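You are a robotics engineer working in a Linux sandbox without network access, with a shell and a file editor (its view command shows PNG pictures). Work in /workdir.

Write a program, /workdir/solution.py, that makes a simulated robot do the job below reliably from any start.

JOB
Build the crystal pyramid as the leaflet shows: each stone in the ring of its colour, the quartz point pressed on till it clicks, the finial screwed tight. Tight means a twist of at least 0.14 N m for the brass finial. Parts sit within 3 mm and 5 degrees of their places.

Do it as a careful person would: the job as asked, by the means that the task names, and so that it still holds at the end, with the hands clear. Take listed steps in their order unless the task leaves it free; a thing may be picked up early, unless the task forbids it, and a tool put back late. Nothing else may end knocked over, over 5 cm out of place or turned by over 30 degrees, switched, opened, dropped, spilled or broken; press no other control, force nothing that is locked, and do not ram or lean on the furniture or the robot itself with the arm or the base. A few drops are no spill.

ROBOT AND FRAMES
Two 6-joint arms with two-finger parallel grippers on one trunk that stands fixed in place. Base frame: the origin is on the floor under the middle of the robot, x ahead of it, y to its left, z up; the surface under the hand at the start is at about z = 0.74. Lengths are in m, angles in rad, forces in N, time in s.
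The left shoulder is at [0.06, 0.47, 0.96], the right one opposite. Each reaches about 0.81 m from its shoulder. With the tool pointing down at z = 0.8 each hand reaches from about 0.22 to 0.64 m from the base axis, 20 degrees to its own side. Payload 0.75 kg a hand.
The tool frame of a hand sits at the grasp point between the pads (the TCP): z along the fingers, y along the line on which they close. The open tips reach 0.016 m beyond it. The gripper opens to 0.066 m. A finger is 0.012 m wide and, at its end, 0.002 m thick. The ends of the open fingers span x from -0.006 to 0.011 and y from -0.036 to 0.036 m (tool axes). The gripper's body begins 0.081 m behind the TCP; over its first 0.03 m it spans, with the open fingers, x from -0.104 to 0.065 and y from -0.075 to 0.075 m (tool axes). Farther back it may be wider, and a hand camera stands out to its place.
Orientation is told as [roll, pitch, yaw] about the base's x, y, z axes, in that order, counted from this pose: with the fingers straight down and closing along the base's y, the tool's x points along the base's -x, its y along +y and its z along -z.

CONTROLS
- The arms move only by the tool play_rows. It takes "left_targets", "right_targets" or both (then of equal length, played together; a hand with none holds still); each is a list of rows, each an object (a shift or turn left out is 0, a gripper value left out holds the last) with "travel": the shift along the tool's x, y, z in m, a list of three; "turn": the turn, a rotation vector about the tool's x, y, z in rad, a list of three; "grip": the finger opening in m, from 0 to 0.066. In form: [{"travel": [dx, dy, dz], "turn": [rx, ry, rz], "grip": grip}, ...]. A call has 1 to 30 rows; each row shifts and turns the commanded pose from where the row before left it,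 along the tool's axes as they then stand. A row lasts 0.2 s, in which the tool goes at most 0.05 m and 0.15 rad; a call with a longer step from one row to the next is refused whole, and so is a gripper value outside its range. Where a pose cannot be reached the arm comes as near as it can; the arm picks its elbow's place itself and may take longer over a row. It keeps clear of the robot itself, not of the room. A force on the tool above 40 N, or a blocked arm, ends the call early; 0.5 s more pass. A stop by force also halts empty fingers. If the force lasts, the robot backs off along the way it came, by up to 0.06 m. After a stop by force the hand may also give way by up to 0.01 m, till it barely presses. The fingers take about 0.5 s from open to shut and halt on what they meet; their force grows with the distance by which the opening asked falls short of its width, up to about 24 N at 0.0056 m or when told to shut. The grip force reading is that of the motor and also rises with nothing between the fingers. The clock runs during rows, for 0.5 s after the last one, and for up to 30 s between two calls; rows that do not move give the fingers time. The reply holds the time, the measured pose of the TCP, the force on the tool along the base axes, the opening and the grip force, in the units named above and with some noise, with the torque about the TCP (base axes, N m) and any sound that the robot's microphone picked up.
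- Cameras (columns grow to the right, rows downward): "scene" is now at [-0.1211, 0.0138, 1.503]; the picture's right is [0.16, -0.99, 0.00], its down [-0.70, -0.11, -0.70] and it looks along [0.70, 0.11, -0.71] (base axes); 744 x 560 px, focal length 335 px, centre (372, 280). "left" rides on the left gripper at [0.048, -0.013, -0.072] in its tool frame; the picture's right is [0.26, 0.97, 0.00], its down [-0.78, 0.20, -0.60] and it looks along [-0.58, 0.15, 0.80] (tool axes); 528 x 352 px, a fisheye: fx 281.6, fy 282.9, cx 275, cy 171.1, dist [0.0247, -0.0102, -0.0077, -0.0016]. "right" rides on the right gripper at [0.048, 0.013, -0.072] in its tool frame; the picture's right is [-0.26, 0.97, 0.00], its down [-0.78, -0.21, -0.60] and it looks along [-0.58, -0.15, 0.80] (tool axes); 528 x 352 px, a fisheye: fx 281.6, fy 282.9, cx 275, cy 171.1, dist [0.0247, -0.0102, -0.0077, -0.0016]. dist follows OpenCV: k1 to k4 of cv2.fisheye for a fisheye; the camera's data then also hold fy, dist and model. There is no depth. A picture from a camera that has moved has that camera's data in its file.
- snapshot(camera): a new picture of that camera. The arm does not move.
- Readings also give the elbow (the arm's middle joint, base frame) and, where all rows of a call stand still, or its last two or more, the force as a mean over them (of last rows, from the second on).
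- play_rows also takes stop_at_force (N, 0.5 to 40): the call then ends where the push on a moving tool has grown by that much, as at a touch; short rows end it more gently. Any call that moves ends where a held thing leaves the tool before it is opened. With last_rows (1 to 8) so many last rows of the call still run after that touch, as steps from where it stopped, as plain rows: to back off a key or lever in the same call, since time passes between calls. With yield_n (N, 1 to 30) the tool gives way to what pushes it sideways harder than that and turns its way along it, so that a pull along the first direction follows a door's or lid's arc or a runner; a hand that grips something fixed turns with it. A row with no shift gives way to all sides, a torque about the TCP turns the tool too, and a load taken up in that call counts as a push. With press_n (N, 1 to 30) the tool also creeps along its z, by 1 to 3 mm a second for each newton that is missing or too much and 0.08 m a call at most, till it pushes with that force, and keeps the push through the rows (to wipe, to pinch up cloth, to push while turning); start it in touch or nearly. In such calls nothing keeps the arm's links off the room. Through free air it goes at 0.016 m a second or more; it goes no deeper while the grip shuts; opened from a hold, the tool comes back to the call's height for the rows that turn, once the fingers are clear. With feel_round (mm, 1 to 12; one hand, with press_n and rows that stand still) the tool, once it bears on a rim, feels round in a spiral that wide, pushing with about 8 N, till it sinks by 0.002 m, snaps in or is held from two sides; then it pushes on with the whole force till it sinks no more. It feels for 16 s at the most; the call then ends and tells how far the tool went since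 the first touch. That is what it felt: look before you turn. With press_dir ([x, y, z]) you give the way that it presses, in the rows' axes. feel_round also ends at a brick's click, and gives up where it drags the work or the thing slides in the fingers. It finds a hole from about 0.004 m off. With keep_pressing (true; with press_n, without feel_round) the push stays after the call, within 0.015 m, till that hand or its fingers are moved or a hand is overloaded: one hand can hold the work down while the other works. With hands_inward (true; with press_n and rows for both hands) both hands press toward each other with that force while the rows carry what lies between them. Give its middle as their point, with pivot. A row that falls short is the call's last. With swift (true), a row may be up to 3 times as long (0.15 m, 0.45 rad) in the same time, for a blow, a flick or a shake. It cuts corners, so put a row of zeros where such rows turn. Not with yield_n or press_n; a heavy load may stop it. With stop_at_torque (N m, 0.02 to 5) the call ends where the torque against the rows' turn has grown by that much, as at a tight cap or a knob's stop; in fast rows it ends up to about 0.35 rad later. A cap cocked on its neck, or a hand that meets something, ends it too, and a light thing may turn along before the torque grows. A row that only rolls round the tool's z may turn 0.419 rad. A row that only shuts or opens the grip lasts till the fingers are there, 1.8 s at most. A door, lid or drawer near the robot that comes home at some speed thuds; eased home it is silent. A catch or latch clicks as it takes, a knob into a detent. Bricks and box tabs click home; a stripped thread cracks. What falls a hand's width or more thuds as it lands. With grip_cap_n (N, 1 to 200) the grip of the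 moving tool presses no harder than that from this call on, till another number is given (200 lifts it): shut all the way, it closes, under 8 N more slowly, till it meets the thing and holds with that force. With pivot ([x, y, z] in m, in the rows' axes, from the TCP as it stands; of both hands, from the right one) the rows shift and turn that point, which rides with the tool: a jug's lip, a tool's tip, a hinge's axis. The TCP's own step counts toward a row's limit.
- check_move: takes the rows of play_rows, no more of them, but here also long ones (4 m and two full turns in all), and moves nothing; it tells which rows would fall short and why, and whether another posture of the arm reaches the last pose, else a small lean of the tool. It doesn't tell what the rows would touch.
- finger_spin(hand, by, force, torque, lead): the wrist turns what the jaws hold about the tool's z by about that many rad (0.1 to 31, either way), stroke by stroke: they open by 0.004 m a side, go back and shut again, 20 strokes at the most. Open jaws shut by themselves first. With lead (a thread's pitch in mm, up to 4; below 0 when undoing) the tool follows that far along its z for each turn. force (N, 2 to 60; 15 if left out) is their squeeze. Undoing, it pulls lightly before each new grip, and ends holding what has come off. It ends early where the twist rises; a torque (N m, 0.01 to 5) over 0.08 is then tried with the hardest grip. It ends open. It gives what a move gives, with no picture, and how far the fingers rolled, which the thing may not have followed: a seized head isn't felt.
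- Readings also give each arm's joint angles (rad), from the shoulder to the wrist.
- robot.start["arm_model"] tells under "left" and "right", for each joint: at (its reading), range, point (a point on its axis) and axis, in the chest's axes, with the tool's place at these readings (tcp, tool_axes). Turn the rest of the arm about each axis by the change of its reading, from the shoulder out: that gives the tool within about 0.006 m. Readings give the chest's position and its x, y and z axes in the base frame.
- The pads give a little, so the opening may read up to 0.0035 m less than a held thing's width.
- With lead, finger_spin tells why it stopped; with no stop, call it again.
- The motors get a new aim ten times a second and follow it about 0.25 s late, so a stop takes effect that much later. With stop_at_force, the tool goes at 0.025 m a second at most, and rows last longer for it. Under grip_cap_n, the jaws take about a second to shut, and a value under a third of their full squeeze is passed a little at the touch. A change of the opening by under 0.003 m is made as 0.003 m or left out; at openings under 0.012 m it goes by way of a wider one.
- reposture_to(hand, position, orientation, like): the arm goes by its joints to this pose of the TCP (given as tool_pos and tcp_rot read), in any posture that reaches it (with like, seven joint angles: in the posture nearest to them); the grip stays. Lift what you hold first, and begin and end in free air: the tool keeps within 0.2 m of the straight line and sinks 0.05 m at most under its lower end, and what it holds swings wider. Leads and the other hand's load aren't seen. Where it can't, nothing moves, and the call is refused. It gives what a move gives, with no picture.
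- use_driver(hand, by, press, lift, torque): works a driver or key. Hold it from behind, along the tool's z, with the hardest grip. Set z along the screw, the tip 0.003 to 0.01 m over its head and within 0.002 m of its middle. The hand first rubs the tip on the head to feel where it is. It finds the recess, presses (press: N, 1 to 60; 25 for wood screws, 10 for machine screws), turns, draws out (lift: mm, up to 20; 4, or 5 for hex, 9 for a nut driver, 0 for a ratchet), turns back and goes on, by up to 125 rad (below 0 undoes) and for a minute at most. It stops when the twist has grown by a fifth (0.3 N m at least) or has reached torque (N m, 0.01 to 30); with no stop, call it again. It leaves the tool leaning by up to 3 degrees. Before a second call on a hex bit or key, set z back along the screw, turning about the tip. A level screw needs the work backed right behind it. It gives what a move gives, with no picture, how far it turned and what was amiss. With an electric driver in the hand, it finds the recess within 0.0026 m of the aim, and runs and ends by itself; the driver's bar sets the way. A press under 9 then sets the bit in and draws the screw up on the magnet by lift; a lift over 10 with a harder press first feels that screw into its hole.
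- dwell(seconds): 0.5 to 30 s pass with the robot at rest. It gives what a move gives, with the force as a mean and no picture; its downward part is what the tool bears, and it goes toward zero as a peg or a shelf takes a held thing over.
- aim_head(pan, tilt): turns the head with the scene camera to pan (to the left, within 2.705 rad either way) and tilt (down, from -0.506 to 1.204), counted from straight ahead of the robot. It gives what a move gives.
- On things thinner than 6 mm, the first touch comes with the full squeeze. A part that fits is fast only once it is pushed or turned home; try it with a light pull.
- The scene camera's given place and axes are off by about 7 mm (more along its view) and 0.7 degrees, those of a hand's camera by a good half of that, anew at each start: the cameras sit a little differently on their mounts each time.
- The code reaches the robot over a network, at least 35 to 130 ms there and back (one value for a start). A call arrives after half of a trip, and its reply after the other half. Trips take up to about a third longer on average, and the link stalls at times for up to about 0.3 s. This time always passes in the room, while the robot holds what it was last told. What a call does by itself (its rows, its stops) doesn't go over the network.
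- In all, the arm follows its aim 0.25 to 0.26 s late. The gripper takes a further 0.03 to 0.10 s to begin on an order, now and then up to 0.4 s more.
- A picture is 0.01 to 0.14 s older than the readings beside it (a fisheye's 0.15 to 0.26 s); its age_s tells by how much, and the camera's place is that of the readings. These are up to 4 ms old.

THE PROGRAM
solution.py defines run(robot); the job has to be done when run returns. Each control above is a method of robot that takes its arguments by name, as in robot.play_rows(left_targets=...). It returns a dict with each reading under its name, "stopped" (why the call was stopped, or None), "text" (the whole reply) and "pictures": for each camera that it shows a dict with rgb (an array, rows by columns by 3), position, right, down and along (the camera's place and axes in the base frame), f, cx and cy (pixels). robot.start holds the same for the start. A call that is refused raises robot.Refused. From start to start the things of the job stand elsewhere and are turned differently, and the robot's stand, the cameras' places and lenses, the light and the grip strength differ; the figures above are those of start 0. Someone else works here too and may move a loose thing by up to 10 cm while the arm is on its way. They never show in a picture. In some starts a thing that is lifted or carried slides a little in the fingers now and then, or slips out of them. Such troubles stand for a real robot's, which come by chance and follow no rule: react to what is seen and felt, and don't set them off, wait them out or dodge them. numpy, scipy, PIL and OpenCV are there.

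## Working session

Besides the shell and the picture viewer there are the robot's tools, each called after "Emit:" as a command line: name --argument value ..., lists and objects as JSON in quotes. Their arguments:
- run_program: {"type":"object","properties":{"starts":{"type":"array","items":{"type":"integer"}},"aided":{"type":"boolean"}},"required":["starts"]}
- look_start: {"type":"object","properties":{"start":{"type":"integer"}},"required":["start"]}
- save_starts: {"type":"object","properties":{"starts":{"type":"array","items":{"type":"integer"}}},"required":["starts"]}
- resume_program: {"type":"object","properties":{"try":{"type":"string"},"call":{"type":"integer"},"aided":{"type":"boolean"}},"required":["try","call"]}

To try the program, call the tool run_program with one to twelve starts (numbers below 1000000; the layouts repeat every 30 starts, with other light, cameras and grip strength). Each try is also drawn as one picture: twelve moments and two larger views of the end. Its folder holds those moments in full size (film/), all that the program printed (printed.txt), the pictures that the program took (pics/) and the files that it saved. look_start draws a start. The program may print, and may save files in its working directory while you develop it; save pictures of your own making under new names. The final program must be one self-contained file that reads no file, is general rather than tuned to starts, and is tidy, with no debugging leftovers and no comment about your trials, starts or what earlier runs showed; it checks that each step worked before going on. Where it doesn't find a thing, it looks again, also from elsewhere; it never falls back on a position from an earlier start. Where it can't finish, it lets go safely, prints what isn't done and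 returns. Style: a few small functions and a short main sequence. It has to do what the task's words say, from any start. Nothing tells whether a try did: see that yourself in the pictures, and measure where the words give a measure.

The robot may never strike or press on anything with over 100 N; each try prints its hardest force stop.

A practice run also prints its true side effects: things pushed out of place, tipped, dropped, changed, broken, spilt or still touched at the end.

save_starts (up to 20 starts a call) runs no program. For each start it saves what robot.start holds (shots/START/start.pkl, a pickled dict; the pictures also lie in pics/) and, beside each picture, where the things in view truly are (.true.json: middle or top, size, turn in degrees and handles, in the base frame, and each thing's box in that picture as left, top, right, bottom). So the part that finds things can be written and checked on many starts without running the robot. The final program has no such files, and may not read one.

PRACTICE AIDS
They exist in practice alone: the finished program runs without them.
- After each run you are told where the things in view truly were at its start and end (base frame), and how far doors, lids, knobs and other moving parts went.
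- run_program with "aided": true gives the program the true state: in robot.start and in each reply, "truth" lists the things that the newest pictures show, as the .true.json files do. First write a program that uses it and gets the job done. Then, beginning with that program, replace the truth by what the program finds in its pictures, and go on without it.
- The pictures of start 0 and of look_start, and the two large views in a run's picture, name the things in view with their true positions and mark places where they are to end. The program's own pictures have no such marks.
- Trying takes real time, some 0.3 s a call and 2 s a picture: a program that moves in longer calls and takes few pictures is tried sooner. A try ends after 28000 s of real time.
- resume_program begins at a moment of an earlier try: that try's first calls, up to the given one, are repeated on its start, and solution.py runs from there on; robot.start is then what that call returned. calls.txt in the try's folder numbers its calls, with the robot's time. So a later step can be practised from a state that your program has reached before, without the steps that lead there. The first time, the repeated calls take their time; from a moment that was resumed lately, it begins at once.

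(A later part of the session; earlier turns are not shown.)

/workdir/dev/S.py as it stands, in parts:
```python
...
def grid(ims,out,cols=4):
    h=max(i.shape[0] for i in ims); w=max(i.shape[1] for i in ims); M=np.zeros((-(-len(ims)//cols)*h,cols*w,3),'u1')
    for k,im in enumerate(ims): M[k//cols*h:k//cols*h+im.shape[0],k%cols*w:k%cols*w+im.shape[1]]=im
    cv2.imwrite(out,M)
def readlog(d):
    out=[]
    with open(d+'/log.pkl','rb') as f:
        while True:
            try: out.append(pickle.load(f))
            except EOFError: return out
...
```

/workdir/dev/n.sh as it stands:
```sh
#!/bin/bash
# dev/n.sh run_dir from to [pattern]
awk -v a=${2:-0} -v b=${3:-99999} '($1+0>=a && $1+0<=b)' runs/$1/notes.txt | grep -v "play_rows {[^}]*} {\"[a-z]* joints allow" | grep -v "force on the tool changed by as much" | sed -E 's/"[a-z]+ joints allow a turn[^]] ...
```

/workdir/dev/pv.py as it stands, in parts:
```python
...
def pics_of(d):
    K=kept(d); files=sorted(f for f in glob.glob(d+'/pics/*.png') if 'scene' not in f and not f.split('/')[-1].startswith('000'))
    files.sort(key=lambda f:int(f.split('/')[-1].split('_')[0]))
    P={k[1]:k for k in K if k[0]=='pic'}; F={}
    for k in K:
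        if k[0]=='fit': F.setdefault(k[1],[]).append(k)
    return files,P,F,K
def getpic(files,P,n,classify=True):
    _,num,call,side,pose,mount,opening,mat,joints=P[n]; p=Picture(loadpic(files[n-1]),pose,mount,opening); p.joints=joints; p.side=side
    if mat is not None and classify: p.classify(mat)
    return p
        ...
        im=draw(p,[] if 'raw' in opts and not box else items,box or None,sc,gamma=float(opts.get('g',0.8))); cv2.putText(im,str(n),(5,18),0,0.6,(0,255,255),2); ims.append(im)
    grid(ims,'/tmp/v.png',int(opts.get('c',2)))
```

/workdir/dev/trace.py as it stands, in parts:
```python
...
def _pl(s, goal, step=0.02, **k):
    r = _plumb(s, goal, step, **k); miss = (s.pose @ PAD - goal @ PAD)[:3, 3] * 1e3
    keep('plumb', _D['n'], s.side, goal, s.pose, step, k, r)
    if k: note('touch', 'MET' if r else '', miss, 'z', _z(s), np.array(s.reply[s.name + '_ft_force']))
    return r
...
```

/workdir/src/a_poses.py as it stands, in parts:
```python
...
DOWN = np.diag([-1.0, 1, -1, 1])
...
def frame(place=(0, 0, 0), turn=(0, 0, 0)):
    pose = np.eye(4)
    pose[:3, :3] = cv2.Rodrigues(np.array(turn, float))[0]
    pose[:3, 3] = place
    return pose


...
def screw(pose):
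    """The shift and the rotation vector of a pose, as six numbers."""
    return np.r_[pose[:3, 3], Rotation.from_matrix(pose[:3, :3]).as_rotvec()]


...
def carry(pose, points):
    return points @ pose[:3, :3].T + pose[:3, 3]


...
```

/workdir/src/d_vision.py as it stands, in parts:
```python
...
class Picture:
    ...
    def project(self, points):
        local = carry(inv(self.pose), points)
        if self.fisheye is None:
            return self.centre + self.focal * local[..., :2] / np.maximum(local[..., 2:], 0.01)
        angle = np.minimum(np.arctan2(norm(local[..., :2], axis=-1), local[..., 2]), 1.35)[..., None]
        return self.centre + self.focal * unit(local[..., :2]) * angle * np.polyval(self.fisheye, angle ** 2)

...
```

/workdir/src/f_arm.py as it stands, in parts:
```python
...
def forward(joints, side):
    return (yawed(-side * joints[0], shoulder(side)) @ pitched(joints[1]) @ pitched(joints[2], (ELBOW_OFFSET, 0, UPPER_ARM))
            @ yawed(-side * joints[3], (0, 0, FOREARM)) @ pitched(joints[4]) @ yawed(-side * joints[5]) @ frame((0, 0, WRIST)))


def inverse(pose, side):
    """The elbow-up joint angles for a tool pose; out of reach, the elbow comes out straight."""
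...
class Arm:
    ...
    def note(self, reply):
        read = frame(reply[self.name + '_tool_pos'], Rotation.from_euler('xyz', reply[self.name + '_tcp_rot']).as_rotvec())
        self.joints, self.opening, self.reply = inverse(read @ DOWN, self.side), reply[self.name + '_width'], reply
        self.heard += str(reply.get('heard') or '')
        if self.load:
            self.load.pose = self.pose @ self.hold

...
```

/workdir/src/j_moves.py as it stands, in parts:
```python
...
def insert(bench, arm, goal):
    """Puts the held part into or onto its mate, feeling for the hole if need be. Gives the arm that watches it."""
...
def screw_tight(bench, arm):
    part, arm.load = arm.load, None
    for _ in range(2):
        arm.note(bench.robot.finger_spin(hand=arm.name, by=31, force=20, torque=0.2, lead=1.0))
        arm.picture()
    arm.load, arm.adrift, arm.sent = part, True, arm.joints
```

```bash
cd /workdir; cat > /tmp/a.py <<'E'
import sys; sys.path.insert(0,'dev')
from S import *
for s in (90,95,99,103,114,118):
    L=readlog(f'runs/015_start{s}')
    for i,(n,name,kw,d) in enumerate(L):
        if name=='finger_spin':
            h=kw['hand']
            if s in(99,90): print(s,n,d['text'][:900].replace('\n',' | '))
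            prev=[x for x in L[:i] if h+'_tool_pos' in x[3]][-1][3]
            print(s,n,'before',prev[h+'_tool_pos'],prev[h+'_tcp_rot'],'after',d[h+'_tool_pos'],d[h+'_tcp_rot'],d[h+'_width'],d[h+'_torque'],d[h+'_ft_force'])
E
python3 /tmp/a.py
```

```text
90 694 t: 1365.6 | left_tool_pos: [0.3511, 0.0668, 0.9647] | left_tcp_rot: [-0.064, 0.03, 2.541] | left_ft_force: [-0.7, 0.5, 0.1] | left_mean force: [-0.24, 0.36, 0.45] | left_torque: [0.12, 0.03, 0.01] | left_width: 0.0 | left_gripper_force: 25.9 | left_joint angles: [0.974, 0.508, 0.0, 1.161, -0.072, 1.47, -2.759] | left_elbow: [0.171, 0.3059, 1.1931] | right_tool_pos: [0.2819, -0.4726, 1.0436] | right_tcp_rot: [-0.045, -0.004, 0.012] | right_ft_force: [-0.6, 0.0, 0.0] | right_mean force: [-0.03, 0.05, 0.02] | right_torque: [0.01, -0.01, 0.01] | right_width: 0.0656 | right_gripper_force: 0.0 | right_joint angles: [0.03, -0.456, 0.0, 2.066, -0.045, 1.529, 0.017] | right_elbow: [-0.0182, -0.4719, 1.256] | chest position: [0.0001, -0.0, 0.9599] | chest axes: [[1.0, 0.0, 0.0], [0.0, 1.0, 0.0], [0.0, 0.0, 1.0]] | head pan, tilt: [0.052, 0.902] | fingers rolled: 6.353 | strokes: 3 | stopped: the grip shut on nothing
90 694 before [0.3502, 0.0692, 0.9458] [-0.002, 0.078, -2.644] after [0.3511, 0.0668, 0.9647] [-0.064, 0.03, 2.541] 0.0 [0.12, 0.03, 0.01] [-0.7, 0.5, 0.1]
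90 696 t: 1367.9 | left_tool_pos: [0.3512, 0.0667, 0.9645] | left_tcp_rot: [-0.064, 0.028, 2.541] | left_ft_force: [-0.9, 0.1, 0.1] | left_mean force: [-0.51, 0.52, 0.44] | left_torque: [0.04, 0.02, 0.02] | left_width: 0.0 | left_gripper_force: 25.8 | left_joint angles: [0.974, 0.508, 0.0, 1.161, -0.072, 1.47, -2.759] | left_elbow: [0.171, 0.3059, 1.1931] | right_tool_pos: [0.2819, -0.4726, 1.0436] | right_tcp_rot: [-0.045, -0.002, 0.012] | right_ft_force: [-0.1, 0.8, 0.2] | right_mean force: [0.06, -0.02, 0.02] | right_torque: [0.04, 0.02, -0.04] | right_width: 0.0656 | right_gripper_force: 0.0 | right_joint angles: [0.03, -0.456, 0.0, 2.066, -0.045, 1.529, 0.017] | right_elbow: [-0.0182, -0.4719, 1.256] | chest position: [0.0001, -0.0, 0.9599] | chest axes: [[1.0, 0.0, 0.0], [0.0, 1.0, 0.0], [0.0, 0.0, 1.0]] | head pan, tilt: [0.052, 0.902] | fingers rolled: 0.0 | strokes: 0 | stopped: the jaws are shut, and hold nothing
90 696 before [0.3511, 0.0668, 0.9647] [-0.064, 0.03, 2.541] after [0.3512, 0.0667, 0.9645] [-0.064, 0.028, 2.541] 0.0 [0.04, 0.02, 0.02] [-0.9, 0.1, 0.1]
95 676 before [0.3514, 0.0808, 0.9508] [-0.028, 0.08, 0.642] after [0.3545, 0.0803, 0.9693] [-0.082, 0.018, -0.368] 0.0 [-0.11, -0.02, 0.01] [-0.7, 2.3, 0.8]
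95 678 before [0.3545, 0.0803, 0.9693] [-0.082, 0.018, -0.368] after [0.3545, 0.0803, 0.9693] [-0.082, 0.019, -0.368] 0.0 [-0.09, -0.05, 0.0] [-1.7, 1.5, 1.2]
99 678 t: 1373.9 | left_tool_pos: [0.3798, 0.2186, 0.9455] | left_tcp_rot: [0.035, -0.049, 3.058] | left_ft_force: [1.4, -1.3, 0.6] | left_mean force: [1.41, -1.04, 0.54] | left_torque: [0.06, 0.05, -0.04] | left_width: 0.0412 | left_gripper_force: 0.1 | left_joint angles: [0.639, 0.229, 0.0, 1.66, 0.058, 1.276, -2.604] | left_elbow: [0.1611, 0.395, 1.2391] | right_tool_pos: [0.2817, -0.4619, 1.0482] | right_tcp_rot: [0.063, -0.009, -0.04] | right_ft_force: [0.0, -0.4, -0.6] | right_mean force: [-0.2, -0.19, -0.09] | right_torque: [-0.02, -0.01, -0.01] | right_width: 0.0658 | right_gripper_force: 0.1 | right_joint angles: [-0.019, -0.461, 0.0, 2.056, 0.063, 1.538, 0.017] | right_elbow: [-0.0199, -0.468, 1.255] | chest position: [0.0002, 0.0, 0.9601] | chest axes: [[1.0, 0.0, 0.0], [0.0, 1.0, 0.0], [0.0, 0.0, 1.0]] | head pan, tilt: [0.049, 0.901] | fingers rolled: 20.42 | strokes: 7
99 678 before [0.3753, 0.221, 0.9448] [0.045, 0.04, 1.449] after [0.3798, 0.2186, 0.9455] [0.035, -0.049, 3.058] 0.0412 [0.06, 0.05, -0.04] [1.4, -1.3, 0.6]
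99 680 t: 1436.5 | left_tool_pos: [0.3755, 0.2231, 0.9356] | left_tcp_rot: [0.028, -0.059, 3.041] | left_ft_force: [-1.9, 1.7, 0.1] | left_mean force: [-2.34, 1.98, -0.16] | left_torque: [-0.03, 0.0, 0.01] | left_width: 0.0661 | left_gripper_force: 0.0 | left_joint angles: [0.637, 0.23, 0.0, 1.695, 0.058, 1.255, -2.625] | left_elbow: [0.1622, 0.3951, 1.2389] | right_tool_pos: [0.2818, -0.4619, 1.048] | right_tcp_rot: [0.063, -0.007, -0.04] | right_ft_force: [1.1, 1.0, 0.0] | right_mean force: [-0.34, -0.02, 0.08] | right_torque: [-0.02, -0.03, 0.01] | right_width: 0.0658 | right_gripper_force: 0.1 | right_joint angles: [-0.019, -0.461, 0.0, 2.056, 0.063, 1.538, 0.017] | right_elbow: [-0.0199, -0.468, 1.255] | chest position: [0.0002, 0.0, 0.9601] | chest axes: [[1.0, 0.0, 0.0], [0.0, 1.0, 0.0], [0.0, 0.0, 1.0]] | head pan, tilt: [0.049, 0.901] | fingers rolled: 12.566 | strokes: 5
99 680 before [0.3798, 0.2186, 0.9455] [0.035, -0.049, 3.058] after [0.3755, 0.2231, 0.9356] [0.028, -0.059, 3.041] 0.0661 [-0.03, 0.0, 0.01] [-1.9, 1.7, 0.1]
103 827 before [0.3387, 0.0852, 0.9467] [-0.026, -0.054, -1.217] after [0.3371, 0.0911, 0.94] [0.046, -0.005, 2.842] 0.0402 [-0.09, 0.0, 0.01] [-1.1, 0.4, -1.1]
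103 829 before [0.3371, 0.0911, 0.94] [0.046, -0.005, 2.842] after [0.3382, 0.0883, 0.9356] [0.053, 0.011, 2.545] 0.0624 [-0.02, -0.05, 0.03] [-2.9, 3.5, -0.4]
114 635 before [0.3536, 0.1333, 0.9469] [0.014, 0.033, 0.984] after [0.3542, 0.1311, 0.9446] [0.023, -0.028, 2.78] 0.0402 [0.09, -0.01, -0.03] [2.2, -2.2, 0.6]
114 637 before [0.3542, 0.1311, 0.9446] [0.023, -0.028, 2.78] after [0.3525, 0.1333, 0.9395] [0.018, -0.038, 2.833] 0.0408 [-0.06, 0.04, 0.01] [-1.9, 0.9, -0.9]
118 949 before [0.4207, 0.25, 0.946] [-0.003, -0.021, 1.48] after [0.4235, 0.2516, 0.9511] [-0.028, -0.004, 3.106] 0.0409 [0.03, 0.08, 0.06] [-1.4, 1.0, 0.2]
118 951 before [0.4235, 0.2516, 0.9511] [-0.028, -0.004, 3.106] after [0.4281, 0.2506, 0.9639] [0.019, -0.009, -0.031] 0.0 [0.03, -0.03, -0.06] [-0.2, 0.5, 1.2]
```

View /workdir/runs/015_start114/film.png

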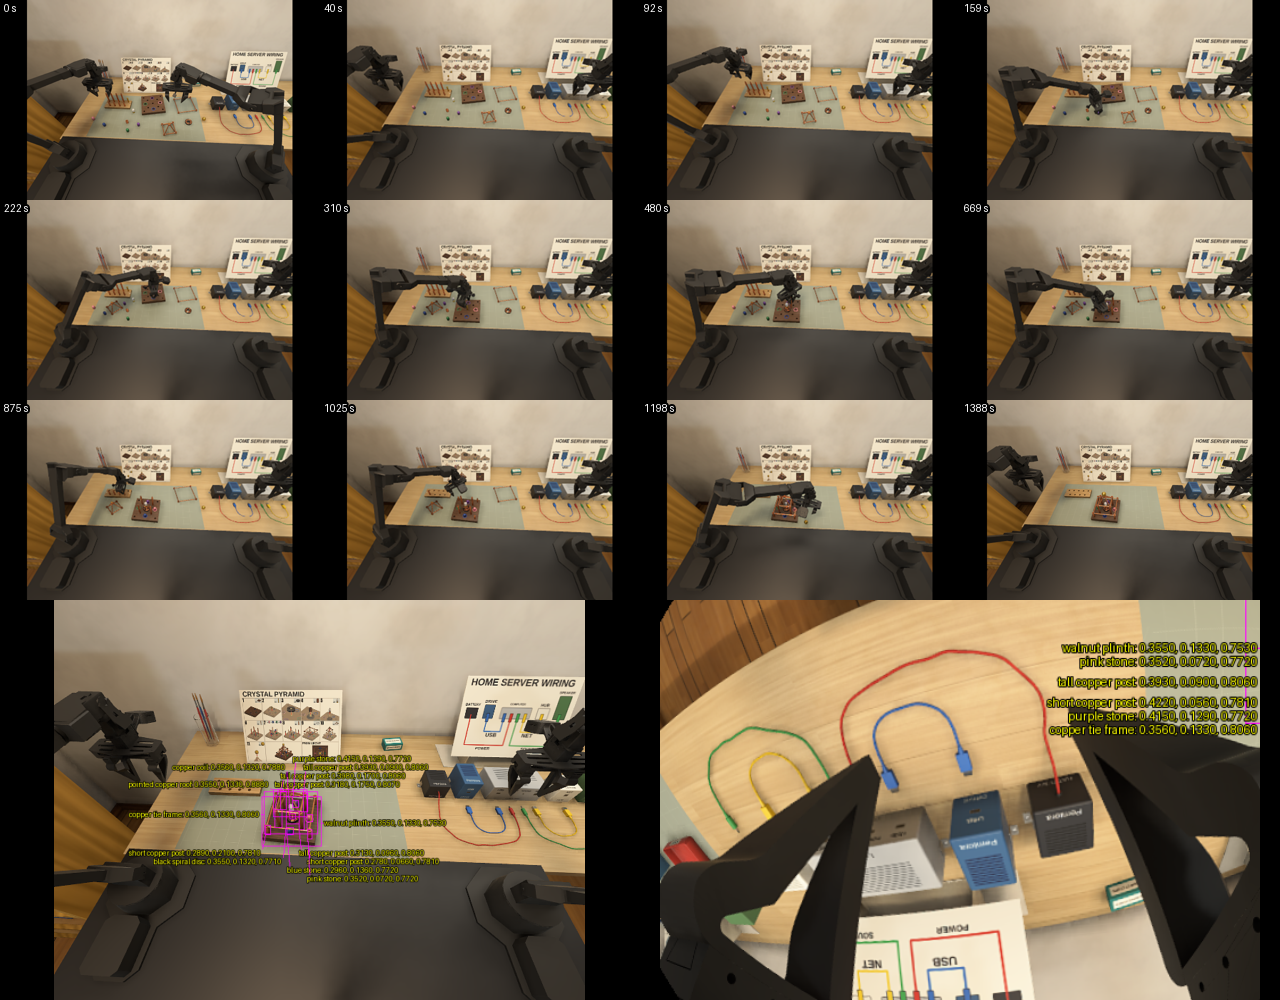

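```bash
cd /workdir; for s in 90 99 114 118; do echo "== $s"; n=$(grep -n "screw_tight" runs/015_start$s/notes.txt | head -1 | cut -d: -f1); tail -n +$((n-8)) runs/015_start$s/notes.txt | grep -E "FINIAL|PYRAMID|finger_spin|TROUBLE" | cut -c1-150 | head -14; done
```

```text
== 90
 688  1314    fit #121 FINIAL q0.78 c0.94 [  0.5  -0.1  -1.1 -42.  -73.1  -0.4]
 688  1314    fit #121 PYRAMID q0.73 c0.63 [ 0.6 -0.8  1.   1.1 -2.5  4.9]
 690  1316    fit #122 FINIAL q0.87 c0.95 [  0.1   0.3  -0.5  -6.9 -11.8  -0.6]
 690  1316    fit #122 FINIAL q0.86 c0.95 [  0.5  -0.3  -0.  -21.8 -37.7  -0. ]
 690  1316    fit #122 PYRAMID q0.69 c0.75 [-0.3 -0.5  0.9  2.5 -2.7  1.7]
 694  1366    > finger_spin {'by': 31} {'stopped': 'the grip shut on nothing', 'fingers rolled': 6.353, 'strokes': 3}
 696  1368    > finger_spin {'by': 31} {'stopped': 'the jaws are shut, and hold nothing'}
 701  1372   fit #125 FINIAL q0.84 c0.96 [-2.8 -1.1  1.9  1.5 -4.3  0. ]
 708  1389   fit #128 PYRAMID q0.68 c0.97 [ 0.1 -0.2  0.4  1.2 -8.7 -0.6]
 708  1389   fit #128 FINIAL q0.40 c0.78 [-0.1 -0.5  1.2  0.8  0.4 -0. ]
== 99
 672  1306    fit #114 FINIAL q0.79 c0.98 [  0.1  -1.3   1.2 -83.3  -0.2  -0.2]
 672  1306    fit #114 PYRAMID q0.76 c0.92 [-1.1 -0.1  0.4 -0.4 -1.4  7.3]
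 674  1307    fit #115 FINIAL q0.81 c0.98 [ 0.1 -0.1  0.9 -9.5 -0.1 -0.3]
 674  1307    fit #115 FINIAL q0.78 c0.98 [ -0.   -1.2   0.4 -72.   -0.2   0.1]
 674  1307    fit #115 PYRAMID q0.75 c0.94 [-1.1 -0.1  0.3  0.9 -3.4  3.1]
 678  1374    > finger_spin {'by': 31} {'fingers rolled': 20.42, 'strokes': 7}
 680  1436    > finger_spin {'by': 31} {'fingers rolled': 12.566, 'strokes': 5}
 685  1441   fit #118 FINIAL q0.81 c0.98 [-0.6 -0.8  0.8  1.9 -0.5 -0. ]
 688  1447   TROUBLE there is no free way
 709  1497   TROUBLE there is no free way
 730  1546   TROUBLE there is no free way
 751  1595   TROUBLE there is no free way
 772  1644   TROUBLE there is no free way
 793  1693   TROUBLE there is no free way
== 114
 629  1225    fit #113 FINIAL q0.80 c0.96 [  0.5   1.1   1.3  66.6 -38.2  -0.3]
 629  1225    fit #113 PYRAMID q0.76 c0.97 [-0.3 -0.2  0.3 -1.3 -3.4  0.6]
 631  1227    fit #114 FINIAL q0.82 c0.95 [-0.   0.2  1.   7.  -3.9 -0.3]
 631  1227    fit #114 FINIAL q0.83 c0.95 [  0.3   0.7   0.4  33.6 -19.3  -0.2]
 631  1227    fit #114 PYRAMID q0.75 c0.97 [-0.2 -0.3  0.3  1.2 -1.8 -0.6]
 635  1294    > finger_spin {'by': 31} {'fingers rolled': 20.246, 'strokes': 7}
 637  1354    > finger_spin {'by': 31} {'fingers rolled': 15.708, 'strokes': 6}
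 642  1358   fit #117 FINIAL q0.70 c0.98 [-0.3 -0.4 -0.3  1.4 -0.8 -0. ]
 652  1378   fit #120 PYRAMID q0.74 c0.97 [ 0.2 -0.1  0.8  0.7 -1.  -5.3]
 652  1378   fit #120 FINIAL q0.81 c0.92 [-0.  -0.2  2.6  1.   1.5  0. ]
== 118
 943  1818    fit #171 FINIAL q0.79 c0.98 [  0.3  -1.    1.1 -62.3 -16.7  -0.1]
 943  1818    fit #171 PYRAMID q0.79 c0.97 [  1.    1.6   0.3  -0.8  -0.3 -24.9]
 945  1820    fit #172 FINIAL q0.79 c0.98 [  0.1  -0.3   0.8 -22.1  -5.9  -0. ]
 945  1820    fit #172 FINIAL q0.78 c0.98 [  0.3  -1.    0.2 -65.2 -17.4   0. ]
 945  1820    fit #172 PYRAMID q0.76 c0.97 [-0.  -0.4  0.1 -0.4  2.2 -2. ]
 949  1886    > finger_spin {'by': 31} {'fingers rolled': 20.42, 'strokes': 7}
 951  1904    > finger_spin {'by': 31} {'stopped': 'the grip shut on nothing'}
 956  1908   fit #175 FINIAL q0.72 c0.98 [-0.4 -0.2  0.7 -0.2 -1.4 -0. ]
 968  1930   fit #178 PYRAMID q0.72 c0.97 [ 0.1 -0.2  0.5  0.7 -0.3 -1.3]
 968  1930   fit #178 FINIAL q0.84 c0.98 [ 0.2 -0.2  4.5  0.5  1.   0. ]
```

```bash
cd /workdir; cat > /tmp/a.py <<'E'
import sys; sys.path.insert(0,'dev')
from pv import *
ims=[]
for s,ns in ((90,(122,123,125,128)),(99,(115,116,117,118)),(114,(114,115,116,120)),(118,(172,173,174,178))):
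    files,P,F,K=pics_of(f'/workdir/runs/015_start{s}')
    st=[k for k in K if k[0]=='state'][-1][4]; pl=st['parts'][0]['pose']
    for n in ns:
        p=getpic(files,P,n,False); c=p.project(carry(pl,np.array([0,0,.185])))
        im=cv2.getRectSubPix(cv2.resize(p.rgb[...,::-1],None,fx=1.6,fy=1.6,interpolation=cv2.INTER_CUBIC),(320,260),tuple(c*1.6)); cv2.putText(im,f'{s}#{n}',(5,18),0,0.6,(0,255,255),2); ims.append(im)
grid(ims,'/tmp/v.png',4)
E
python3 /tmp/a.py
```

```text
(no output)
```

View /tmp/v.png

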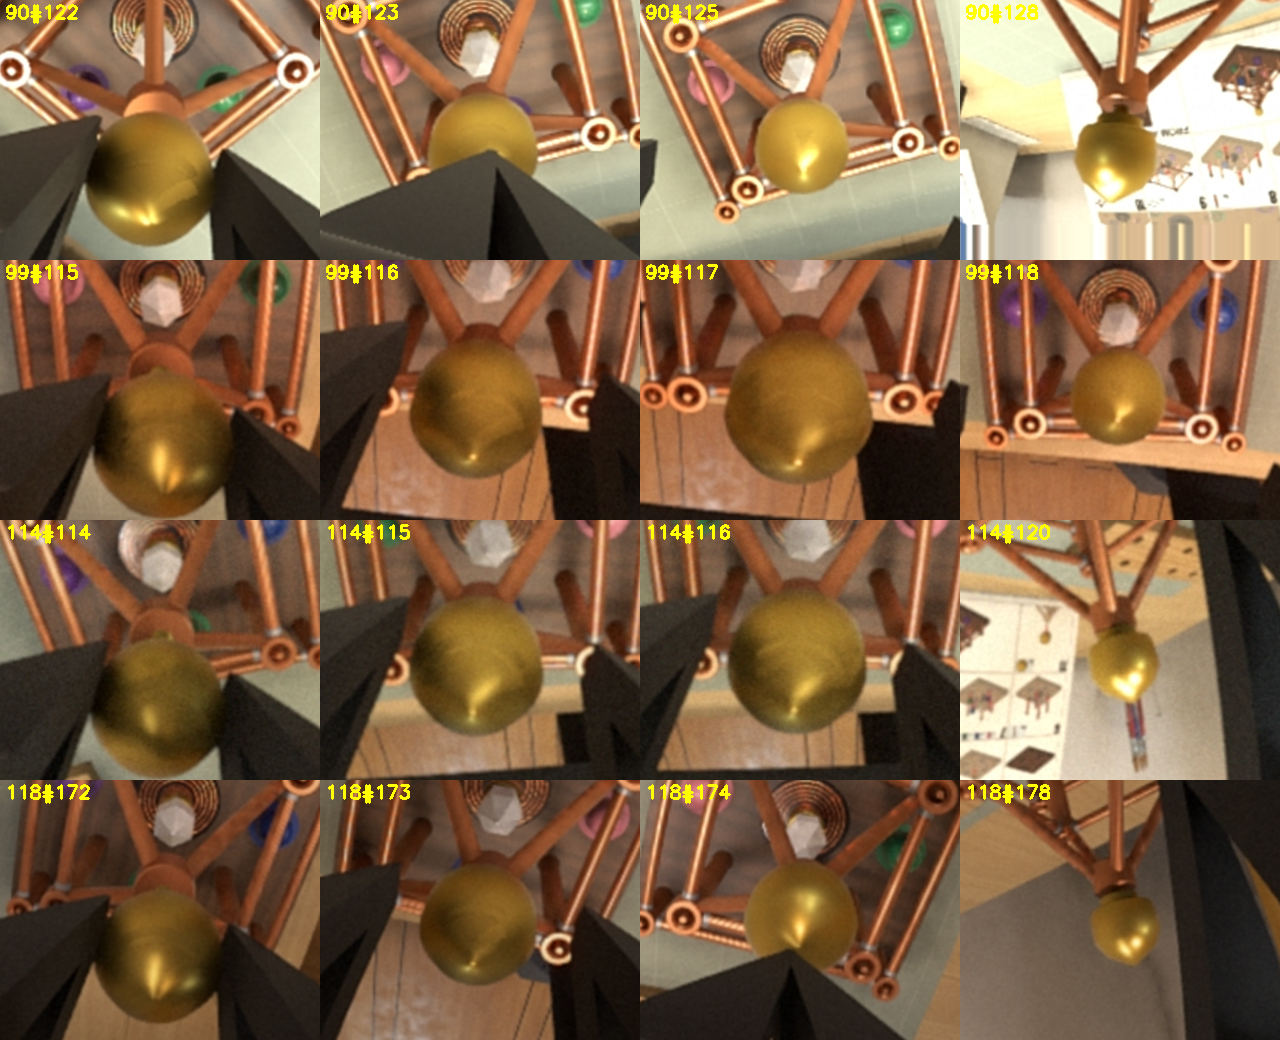

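```bash
cd /workdir; for s in 90 91 92 95 99 103 106 110 114 118; do echo "== $s"; n=$(grep -n "insert left\|insert right" runs/015_start$s/notes.txt | awk -F: -v m=$(grep -n "fit_part quartz" runs/015_start$s/notes.txt | head -1 | cut -d: -f1) '$1>m' | head -1 | cut -d: -f1); tail -n +$n runs/015_start$s/notes.txt | sed -E 's/ +/ /g; s/\[ /[/g' | awk '/fit_part|TROUBLE/{print; exit} {print}' | grep -E "touch|pressed|heard|TROUBLE|feel|in_seat" | cut -c1-170 | head -12; done
```

```text
== 90
 219 440 touch [0.3 -0.6 1.7] z 73.3 [1.2 0. 2.1]
 220 443 touch MET [1.2 -0.4 7.6] z 62.19 [-0.3 1. 3.3]
 221 447 > play_rows {'press_n': 26} {'heard': 'snap'}
 221 447 pressed (26, 20) [4.6 -4.2 -4. ] z 58.2 [-5.5 7.3 25.1]
 225 452 in_seat quartz point True
== 91
 298 633 touch [-0.8 0.8 -0.5] z 71.88 [0.3 0. 1. ]
 299 634 touch MET [0.6 -1.9 7.5] z 62.88 [-1.2 2.1 5.2]
 300 639 pressed (26, 20) [2.8 -3.1 -1.2] z 61.72 [-7.1 6.7 26.6]
 301 644 pressed (30, 20) [0.3 -0.7 -0.4] z 61.34 [-8.6 8.8 31.4]
 302 648 pressed (30, 20) [0. -0.1 -0.1] z 61.24 [-9.4 8.5 31. ]
 302 648 TROUBLE the quartz point does not click
== 92
 264 538 touch [-0.2 0.3 0.2] z 72.37 [-0.7 -0.3 1.1]
 265 540 touch MET [1.9 -1.7 7.9] z 63.16 [-0.3 -0.5 5.6]
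 266 544 > play_rows {'press_n': 26} {'heard': 'snap'}
 266 544 pressed (26, 20) [5.8 -1.7 -4.9] z 58.3 [-9.1 7.3 24.3]
 270 550 in_seat quartz point True
== 95
 217 450 touch [-0.1 1.5 0.3] z 72.51 [0.1 0.8 2.7]
 218 452 touch MET [1.5 0.2 17.1] z 72.29 [-0.1 0.5 6.2]
 219 457 > play_rows {'press_n': 8, 'feel_round': 4} {'the left tool went since the first touch': [0.0016, -0.0019, -0.0072]}
 219 457 pressed (8,) [2. -2.9 -7.6] z 64.68 [-0.6 -0.1 6.3]
 220 462 > play_rows {'press_n': 26} {'heard': 'snap'}
 220 462 pressed (26, 20) [0.6 -5.2 -2.6] z 62.16 [-8.3 12.2 26.4]
 224 467 in_seat quartz point True
== 99
 193 398 touch [1.3 0.1 0.1] z 72.42 [0.8 -0.2 0.7]
 194 400 touch MET [1.3 -1.3 8.4] z 63.77 [-0.6 0.9 4.8]
 195 405 > play_rows {'press_n': 26} {'heard': 'snap'}
 195 405 pressed (26, 20) [2.8 -4.6 -3.1] z 60.62 [-5.5 4.1 25.9]
 199 410 in_seat quartz point True
== 103
 201 421 touch [-0.6 0.8 -0.1] z 71.7 [-1.6 2.6 0.3]
 202 423 touch MET [1.8 -2.1 7.9] z 62.72 [-0.6 1.3 4.2]
 203 428 pressed (26, 20) [1.9 -5.9 -4.5] z 58.19 [-6.5 9.7 26.1]
 204 432 pressed (30, 20) [0.1 -0.4 -0.2] z 57.97 [-8.7 11.1 30.8]
 205 437 pressed (30, 20) [-0.1 -0.1 0. ] z 57.97 [-8.3 11.7 32.7]
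 205 437 TROUBLE the quartz point does not click
== 106
 249 534 touch [0.3 1.1 -1.2] z 71.27 [-0.1 1.7 3.4]
 250 535 touch MET [1.8 -0.5 15.3] z 70.82 [-0.8 0.6 2.4]
 251 548 > play_rows {'press_n': 8, 'feel_round': 4} {'the left tool went since the first touch': [0.0021, 0.0031, -0.0082]}
 251 548 pressed (8,) [4.1 1.2 -8.5] z 62.29 [0.9 -0.8 5. ]
 252 552 pressed (26, 20) [1.9 -3.2 -1. ] z 61.31 [-8.6 10.6 25.8]
 253 557 pressed (30, 20) [0.5 -0.3 -0.1] z 61.24 [-7.4 10.3 30.1]
 254 562 pressed (30, 20) [0. 0. 0.] z 61.24 [-7.5 9.5 32.5]
 254 562 TROUBLE the quartz point does not click
== 110
 262 500 touch [-0.7 0.6 0.2] z 71.71 [0.4 -1.1 1.4]
 263 502 touch MET [1.5 -0.1 8.3] z 62.8 [-1.6 1.2 5.4]
 264 506 > play_rows {'press_n': 26} {'heard': 'snap'}
 264 506 pressed (26, 20) [1.9 -2. -3.1] z 59.71 [-7.8 7.1 27.3]
 268 511 in_seat quartz point True
== 114
 213 430 touch [-0.9 0.9 -1.1] z 71.16 [0.6 0.3 0.4]
 214 431 touch MET [1.6 -1.3 15.5] z 70.7 [-0.7 0.8 4.6]
 215 434 > play_rows {'press_n': 8, 'feel_round': 4} {'the left tool went since the first touch': [0.0002, 0.0002, -0.0062]}
 215 434 pressed (8,) [1.6 -1.6 -7.9] z 62.81 [-0.3 1.4 6.4]
 216 439 > play_rows {'press_n': 26} {'heard': 'snap'}
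 216 439 pressed (26, 20) [4.1 -1.2 -2.2] z 60.64 [-4.4 7.2 26. ]
 220 444 in_seat quartz point True
== 118
 313 608 touch [-0.6 0.6 -0.3] z 72.37 [-1.7 0.6 1. ]
 314 609 touch MET [0.4 -0.4 6.7] z 62.37 [-1.2 0.5 5.1]
 315 614 > play_rows {'press_n': 26} {'heard': 'snap'}
 315 614 pressed (26, 20) [2.7 -2.7 -1.4] z 61.06 [-7.5 5.3 25.1]
 319 619 in_seat quartz point True
```

```bash
cd /workdir; N=45 dev/n.sh 015_start91 286 330 | cut -c1-170; N=40 dev/n.sh 015_start103 195 260 "QUARTZ|touch|pressed|heard|TROUBLE|pick|put_aside|grip|insert|seating"| cut -c1-170
```

```text
 287 614 touch [-0.8 0.8 -1.1] z 21.74 [0.4 -0.4 0.6]
 288 616 touch [-0.1 0.4 0.7] z 18.55 [-3.5 0.3 1.3]
 289 616 grip 17.4
 290 619 insert left [383 138 800] 
 294 629 fit #69 PLINTH q0.94 c0.82 [-0. 0.2 0.3 1.1 -1.6 -1.3]
 294 629 fit #69 QUARTZ q0.61 c0.15 [-0.1 0.2 1.1 19. -13.4 0. ]
 294 629 fit #69 QUARTZ q0.63 c0.15 [-0.1 -0.2 2.1 27. -16.8 -0. ]
 296 630 fit #70 PLINTH q0.92 c0.76 [0.6 0.5 0.4 0.6 -1.9 1.2]
 296 630 fit #70 QUARTZ q0.67 c0.19 [0.2 0.2 -0.3 6.6 -2.4 -0. ]
 296 630 fit #70 QUARTZ q0.63 c0.25 [-0.1 -0.4 -2.2 -49.2 27. -0. ]
 298 633 touch [-0.8 0.8 -0.5] z 71.88 [0.3 0. 1. ]
 299 634 touch MET [0.6 -1.9 7.5] z 62.88 [-1.2 2.1 5.2]
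 299 634 click_home left 
 300 639 pressed (26, 20) [2.8 -3.1 -1.2] z 61.72 [-7.1 6.7 26.6]
 301 644 pressed (30, 20) [0.3 -0.7 -0.4] z 61.34 [-8.6 8.8 31.4]
 302 648 pressed (30, 20) [0. -0.1 -0.1] z 61.24 [-9.4 8.5 31. ]
 302 648 TROUBLE the quartz point does not click
 302 648 put_aside left 
 302 648 resting quartz point plan(1.7 left -1)
 302 648 set_down left [458 370 740] 
 303 650 > play_rows {} {'heard': 'snap'}
 308 656 fit #71 QUARTZ q0.40 c0.31 [-0.4 -0.3 0.2 2. -0.8 0. ]
 308 656 fit #71 QUARTZ q0.51 c0.25 [-0.2 -0.3 0.4 105.1 -60.3 -0. ]
 310 660 touch [-1.5 -0.5 -1.9] z -5.9 [-0.6 0.2 2.5]
 314 664 fit #72 QUARTZ q0.58 c0.86 [1.9 -5.4 0.2 -0.1 0. -0. ]
 314 664 put_aside right 
 314 664 take_stock 
 314 664 look_around 
 197 416 fit #46 QUARTZ q0.71 c0.43 [0.1 0. -0.3 -21.4 1.6 -0.2]
 197 416 fit #46 QUARTZ q0.59 c0.37 [-0.1 -1.4 -8.1 -113.2 0.3 0.1]
 199 418 fit #47 QUARTZ q0.82 c0.39 [0.1 0.1 -0.3 -22. 2.3 -0.1]
 199 418 fit #47 QUARTZ q0.61 c0.32 [-0.2 -7.2 -7.2 -290.3 0.5 0. ]
 201 421 touch [-0.6 0.8 -0.1] z 71.7 [-1.6 2.6 0.3]
 202 423 touch MET [1.8 -2.1 7.9] z 62.72 [-0.6 1.3 4.2]
 203 428 pressed (26, 20) [1.9 -5.9 -4.5] z 58.19 [-6.5 9.7 26.1]
 204 432 pressed (30, 20) [0.1 -0.4 -0.2] z 57.97 [-8.7 11.1 30.8]
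 205 437 pressed (30, 20) [-0.1 -0.1 0. ] z 57.97 [-8.3 11.7 32.7]
 205 437 TROUBLE the quartz point does not click
 205 437 put_aside left 
 211 446 fit #48 QUARTZ q0.56 c0.41 [0.2 -1.3 0.2 -59.9 1.7 -0.2]
 211 446 fit #48 QUARTZ q0.59 c0.35 [-0.1 -0.5 -5.3 -241.2 1.7 0.1]
 213 450 touch [0.9 0. 1.4] z -2.63 [-2.5 2.3 3.1]
 217 455 fit #49 QUARTZ q0.60 c0.62 [1.1 -2.5 -0.1 0. 0. -0. ]
 217 455 fit #49 QUARTZ q0.62 c0.62 [-0.3 -0.1 -0.1 -0. 0. -0. ]
 217 455 put_aside right 
 242 515 seating quartz point ideal plan(1.6 left 0)
 242 515 seating quartz point plan(2.1 left 0)
 242 515 pick left quartz point [0 -2 30] [378 254 740]
 244 531 fit #61 QUARTZ q0.68 c0.90 [-0.8 -0.9 -0.2 -0. -0.2 -0. ]
 247 537 touch [-0.1 2.5 -1. ] z 21.63 [0.9 -1. 0.2]
 248 538 touch [-1.1 -0.7 1. ] z 18.71 [-1.7 1. 0.9]
 249 539 touch [-0.6 0.2 -0.8] z 16.9 [-3.7 1.8 1.4]
 250 540 grip 17.5
 251 542 insert left [349 89 800] 
 254 546 fit #62 QUARTZ q0.74 c0.90 [-0.1 -0.7 -0.2 14.9 -1.4 0. ]
 254 546 fit #62 QUARTZ q0.72 c0.90 [0.1 -1.2 -1.8 29.2 -0.4 -0. ]
 256 547 fit #63 QUARTZ q0.78 c0.91 [-0.3 -0.8 -0. 9.3 -1.8 0. ]
 256 547 fit #63 QUARTZ q0.73 c0.91 [-0. -0.4 -0.6 0.6 -0.1 0. ]
 258 550 touch [-0.4 0.9 0.3] z 72.19 [0.6 0. 0.9]
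 259 552 touch MET [0.8 -1.5 7.8] z 62.72 [-1.4 0.5 5.7]
 260 557 > play_rows {'press_n': 26} {'heard': 'snap'}
 260 557 pressed (26, 20) [6.4 -3. -4.7] z 58.01 [-5.2 9.5 25.3]
```

```bash
cd /workdir; N=12 dev/n.sh 015_start106 252 262 | cut -c1-170; cat > /tmp/a.py <<'E'
import sys; sys.path.insert(0,'dev')
from S import *
def jac(q,side):
    T=forward(q,side); J=np.zeros((6,6))
    for k in range(6):
        d=np.zeros(6); d[k]=1e-6; U=forward(q+d,side); J[:3,k]=(U-T)[:3,3]/1e-6; J[3:,k]=Rotation.from_matrix(U[:3,:3]@T[:3,:3].T).as_rotvec()/1e-6
    return J
rows=[]
for s in (90,91,92,95,99,103,106,110,114,118):
    L=readlog(f'runs/015_start{s}'); cmd={}
    for n,name,kw,d in L:
        if name=='reposture_to':
            cmd[kw['hand']]=frame(kw['position'],Rotation.from_euler('xyz',kw['orientation']).as_rotvec())@DOWN
        elif name=='play_rows':
            for h,side in (('left',1),('right',-1)):
                if h+'_targets' in kw and cmd.get(h) is not None:
                    for r in kw[h+'_targets']: cmd[h]=cmd[h]@frame(r['travel'],r['turn'])
                    if d['stopped'] or 'press_n' in kw or any('out of reach' in k for k in d): cmd[h]=None; continue
                    T=frame(d[h+'_tool_pos'],Rotation.from_euler('xyz',d[h+'_tcp_rot']).as_rotvec())@DOWN
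                    q=inverse(T,side); qc=inverse(cmd[h],side)
                    if side==1: rows.append(np.r_[qc-q,jac(q,side).T@np.r_[d[h+'_ft_force'],d[h+'_torque']],q])
        elif name=='finger_spin': cmd[kw['hand']]=None
R=np.array(rows); print(R.shape); np.save('/tmp/R.npy',R)
from plot import plot
np.set_printoptions(precision=4)
for k in range(6):
    A=np.c_[R[:,k],np.ones(len(R))]; ok=np.abs(R[:,k])<0.06; c=np.linalg.lstsq(A[ok],R[ok,6+k],rcond=None)[0]; print(k,c,(A@c-R[:,6+k])[ok].std(),R[ok,6+k].std(),np.percentile(R[:,k],[2,50,98]))
E
python3 /tmp/a.py; cat dev/plot.py | head -20
```

```text
 252 552 pressed (26, 20) [1.9 -3.2 -1. ] z 61.31 [-8.6 10.6 25.8]
 253 557 pressed (30, 20) [0.5 -0.3 -0.1] z 61.24 [-7.4 10.3 30.1]
 254 562 pressed (30, 20) [0. 0. 0.] z 61.24 [-7.5 9.5 32.5]
 254 562 TROUBLE the quartz point does not click
 254 562 put_aside left 
 254 562 resting quartz point plan(1.5 left -4)
 254 562 set_down left [458 252 740] 
 255 563 > play_rows {} {'heard': 'snap'}
 260 570 fit #54 QUARTZ q0.24 c0.71 [-0. 0.3 0.2 13.1 0.4 -0.1]
 260 570 fit #54 QUARTZ q0.49 c0.60 [-0.2 -4.9 -1.8 18. -0.7 -0.3]
 262 574 touch [-1.8 -1.6 -1.1] z -5.13 [-1.6 2.4 2.8]
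(3618, 18)
0 [-16.1689  -0.0165] 0.2791237627979478 0.28415547448441136 [-0.0071 -0.      0.0059]
1 [-36.4202  -0.5273] 0.6761995427414287 0.8121808486562871 [-0.0411 -0.0079  0.0012]
2 [-76.8969  -0.5033] 0.6433076045514522 0.8757310431996178 [-0.0229 -0.005   0.0065]
3 [-2.3052  0.0014] 0.11803104180070541 0.11847494198516477 [-0.0089  0.0001  0.0098]
4 [-5.3777  0.0294] 0.5824459316395162 0.5831070173476179 [-0.0109 -0.0013  0.0096]
5 [-0.7939 -0.0001] 0.0293307499170416 0.029638214406480613 [-0.0113  0.0003  0.0105]
import numpy as np, cv2
def plot(panels,out,cols=3,w=520,h=360):
    ims=[]
    for title,series in panels:
        im=np.full((h,w,3),255,'u1'); X=np.concatenate([s[0] for s in series]); Y=np.concatenate([s[1] for s in series])
        x0,x1,y0,y1=X.min(),X.max()+1e-9,Y.min(),Y.max()+1e-9
        f=lambda x,y:(int(45+(x-x0)/(x1-x0)*(w-55)),int(h-25-(y-y0)/(y1-y0)*(h-50)))
        for lo,hi,ax in((x0,x1,0),(y0,y1,1)):
            st=10**np.floor(np.log10((hi-lo)/4)); st*=[k for k in(1,2,5,10) if (hi-lo)/(st*k)<=10][0]
            for v in np.arange(np.ceil(lo/st),hi/st)*st:
                a,b=(f(v,y0),f(v,y1)) if ax==0 else (f(x0,v),f(x1,v)); cv2.line(im,a,b,(215,215,215),1)
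                cv2.putText(im,'%g'%round(v,6),(a[0]-10,h-8) if ax==0 else (2,a[1]+4),0,.38,(0,0,0),1)
        for k,(x,y) in enumerate(series):
            c=[(200,0,0),(0,0,220),(0,150,0),(0,140,220),(180,0,180),(120,120,0),(80,80,80)][k%7]; P=[f(a,b) for a,b in zip(x,y)]
            for a,b in zip(P,P[1:]): cv2.line(im,a,b,c,1,cv2.LINE_AA)
            for a in P: cv2.circle(im,a,2,c,-1)
        cv2.putText(im,title,(50,15),0,.5,(0,0,0),1); ims.append(im)
    while len(ims)%cols: ims.append(ims[0]*0+255)
    cv2.imwrite(out,np.vstack([np.hstack(ims[i:i+cols]) for i in range(0,len(ims),cols)]))
```

```bash
cd /workdir; cat > /tmp/a.py <<'E'
import sys; sys.path.insert(0,'dev')
from S import *
def jac(q,side):
    T=forward(q,side); J=np.zeros((6,6))
    for k in range(6):
        d=np.zeros(6); d[k]=1e-6; U=forward(q+d,side); J[:3,k]=(U-T)[:3,3]/1e-6; J[3:,k]=Rotation.from_matrix(U[:3,:3]@T[:3,:3].T).as_rotvec()/1e-6
    return J
np.set_printoptions(precision=2)
D=[]
for s in (90,91,92,95,99,103,106,110,114,118):
    L=[l for l in readlog(f'runs/015_start{s}') if 'left_tool_pos' in l[3]]
    for (n0,_,kw0,a),(n,name,kw,d) in zip(L,L[1:]):
        if kw.get('press_n')==26 and 'press_n' not in kw0:
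            st=[]
            for r in (a,d):
                T=frame(r['left_tool_pos'],Rotation.from_euler('xyz',r['left_tcp_rot']).as_rotvec())@DOWN; q=inverse(T,1)
                st.append((T,q,jac(q,1).T@np.r_[r.get('left_mean force',r['left_ft_force']),r['left_torque']]))
            print(s,'dq',(st[1][1]-st[0][1])*1e3,'dtau',st[1][2]-st[0][2],'torque',d['left_torque'],'rot',screw(inv(st[0][0])@st[1][0])[3:]*1e3)
            D.append((st,st[0][0][:3,:3]@np.array(kw['press_dir'])))
def res(x):
    K=np.exp(x[:6]); out=[]
    for (st,dr),d in zip(D,x[6:]):
        qc=inverse(frame(dr*d)@st[0][0],1); out.append(((qc-st[1][1])*K+st[1][2]-st[0][2])/[.5,.7,.5,.1,.2,.05])
    return np.r_[np.concatenate(out),(x[:6]-np.log([80,80,80,10,10,10]))/2]
r=least_squares(res,np.r_[np.log([80,80,80,10,10,10]),[.03]*len(D)]); print(np.exp(r.x[:6]),r.x[6:]*1e3); print(r.fun[:-6].reshape(-1,6))
E
python3 /tmp/a.py
```

```text
90 dq [ -2.8    8.45  -0.65   1.43 -34.88  -3.71] dtau [ 0.33 -8.22 -1.93 -0.1   2.16 -0.08] torque [0.44, 0.23, -0.06] rot [-23.05  14.02   0.7 ]
91 dq [ -0.73   1.1    2.89   2.93 -26.71  -0.23] dtau [ 0.31 -7.34 -1.86  0.14  1.9   0.02] torque [0.45, 0.35, 0.0] rot [-21.02  -8.98  -2.07]
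92 dq [ -2.14  10.06   6.15 -22.1  -43.16  10.71] dtau [-0.24 -7.02 -0.92 -0.51  1.81 -0.13] torque [0.39, 0.14, -0.02] rot [ 18.96 -23.8    4.96]
99 dq [  0.34   4.79   5.86  11.43 -39.42  -8.19] dtau [ 0.13 -6.99 -1.96  0.24  1.44  0.04] torque [0.05, 0.23, -0.01] rot [-15.   -25.99   0.84]
103 dq [  2.52   8.43   3.12   5.92 -39.9   -1.07] dtau [ 0.26 -7.7  -1.57  0.31  1.97  0.06] torque [0.25, 0.25, 0.02] rot [-23.  -17.   -0.4]
103 dq [ -6.1    8.5    3.17  -2.68 -42.19  -5.88] dtau [-1.02 -7.12 -1.53 -0.42  1.77 -0.03] torque [0.4, 0.13, -0.07] rot [ 25.   -17.98   0.94]
110 dq [  1.31   0.96  11.4   -0.64 -35.56   1.13] dtau [ 0.03 -6.74 -1.46 -0.05  2.07 -0.07] torque [0.34, 0.42, -0.07] rot [23.    3.    0.13]
118 dq [ -1.39   5.6    2.62  28.2  -15.87 -11.62] dtau [-0.64 -6.52 -1.07  0.58  2.5   0.22] torque [0.1, 0.46, -0.05] rot [18.96 14.02 -9.21]
[122.79 221.64 178.49  49.03 133.56   9.56] [23.06 16.88 23.87 18.   23.2  23.39 18.58 16.94]
[[ 0.48 -1.99  0.88 -2.59 -0.62 -0.9 ]
 [ 0.93 -1.4  -0.48  0.12 -0.56  0.56]
 [ 0.12  1.49 -0.08 -0.44  0.6  -0.97]
 [ 0.69 -0.02 -0.92 -1.94 -0.22  2.08]
 [ 0.35 -0.28  0.21  1.45 -0.05  0.88]
 [-0.14  0.43  0.51 -2.38  0.18  0.49]
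 [-0.11  0.48 -0.55  0.46  0.09 -1.95]
 [-0.87  0.84 -0.98  0.91  0.67  0.39]]
```

```bash
cd /workdir; for s in 92 95 110 118 103; do echo "== $s"; grep -n "TROUBLE" runs/015_start$s/notes.txt | sed -E 's/ +/ /g' | cut -c1-120 | head -8; done; n=$(grep -n TROUBLE runs/015_start92/notes.txt | head -1 | cut -d: -f1); sed -n "$((n-24)),$((n))p" runs/015_start92/notes.txt | sed -E 's/ +/ /g; s/\[ /[/g' | cut -c1-170
```

```text
== 92
231: 349 717 TROUBLE the tall post does not seem to sit in its place
273: 419 891 TROUBLE the tall post does not seem to sit in its place
290: 454 1000 TROUBLE the tall post cannot be reached
300: 481 1072 TROUBLE the tall post cannot be reached
310: 507 1154 TROUBLE the tall post cannot be reached
320: 533 1233 TROUBLE the tall post cannot be reached
== 95
164: 249 533 TROUBLE the tall post does not seem to sit in its place
== 110
313: 458 864 TROUBLE the purple stone does not seem to sit in its place
== 118
357: 545 1046 TROUBLE the pink stone does not seem to sit in its place
572: 851 1615 TROUBLE the pyramid frame is not in the fingers
== 103
126: 205 437 TROUBLE the quartz point does not click
256: 382 806 TROUBLE the blue stone has slipped out of the fingers
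454: 654 1377 TROUBLE the tie frame has slipped out of the fingers
475: 698 1493 TROUBLE the tie frame has slipped out of the fingers
 321 649 in_seat tall post True
 321 649 fit_part tall post 
 321 649 seating tall post ideal plan(0.9 left 0)
 321 649 seating tall post plan(3.4 left 20)
 321 649 pick left tall post [-2 -2 65] [628 380 746]
 327 662 fit #66 TALL_POST q0.92 c0.95 [-0.1 0.8 0. 0.1 -1.2 0. ]
 330 670 touch [0.6 0.5 -0.9] z 63.17 [-0.9 -0.3 0.7]
 331 671 touch [1.5 -0.4 1.5] z 60.52 [1.5 -0.1 0.9]
 332 672 touch [-0.8 0.1 -1.9] z 57.14 [-3.3 0.3 0.3]
 333 673 grip 10.8
 334 676 insert left [382 120 750] 
 339 685 fit #67 PLINTH q0.95 c0.93 [0. -0.2 -0.2 -0.1 0.2 1.4]
 339 685 fit #67 TALL_POST q0.76 c0.94 [0.9 0.5 1.4 13.8 -20.9 2.3]
 339 685 fit #67 TALL_POST q0.76 c0.94 [0.9 0.4 1.4 16.7 -23.3 2.1]
 341 688 fit #68 PLINTH q0.94 c0.92 [0.5 -0.6 0.5 -0.5 -0. -1.5]
 341 688 fit #68 TALL_POST q0.75 c0.95 [0.9 0.5 1.3 14.1 -20.8 2.1]
 341 688 fit #68 TALL_POST q0.77 c0.95 [0. -0.1 -0. -3. 0.5 0.8]
 343 690 touch [-0.8 0.4 -0.8] z 27.73 [0.3 -0.3 1.9]
 344 692 touch MET [1.3 0.3 19.6] z 25.07 [1. -0.3 1.1]
 345 710 > play_rows {'press_n': 8, 'feel_round': 4} {'the left tool went since the first touch': [-0.0016, 0.0017, -0.0024]}
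 345 710 pressed (8,) [-1.8 1.5 -17.1] z 7.96 [-1.8 1.7 9. ]
 349 717 fit #69 PLINTH q0.92 c0.94 [-0.2 0.8 0.4 0.1 -1.6 -4.1]
 349 717 fit #69 TALL_POST q0.30 c0.85 [-0.4 -0. -0. 3.8 2.5 -0. ]
 349 717 in_seat tall post False
 349 717 TROUBLE the tall post does not seem to sit in its place
```

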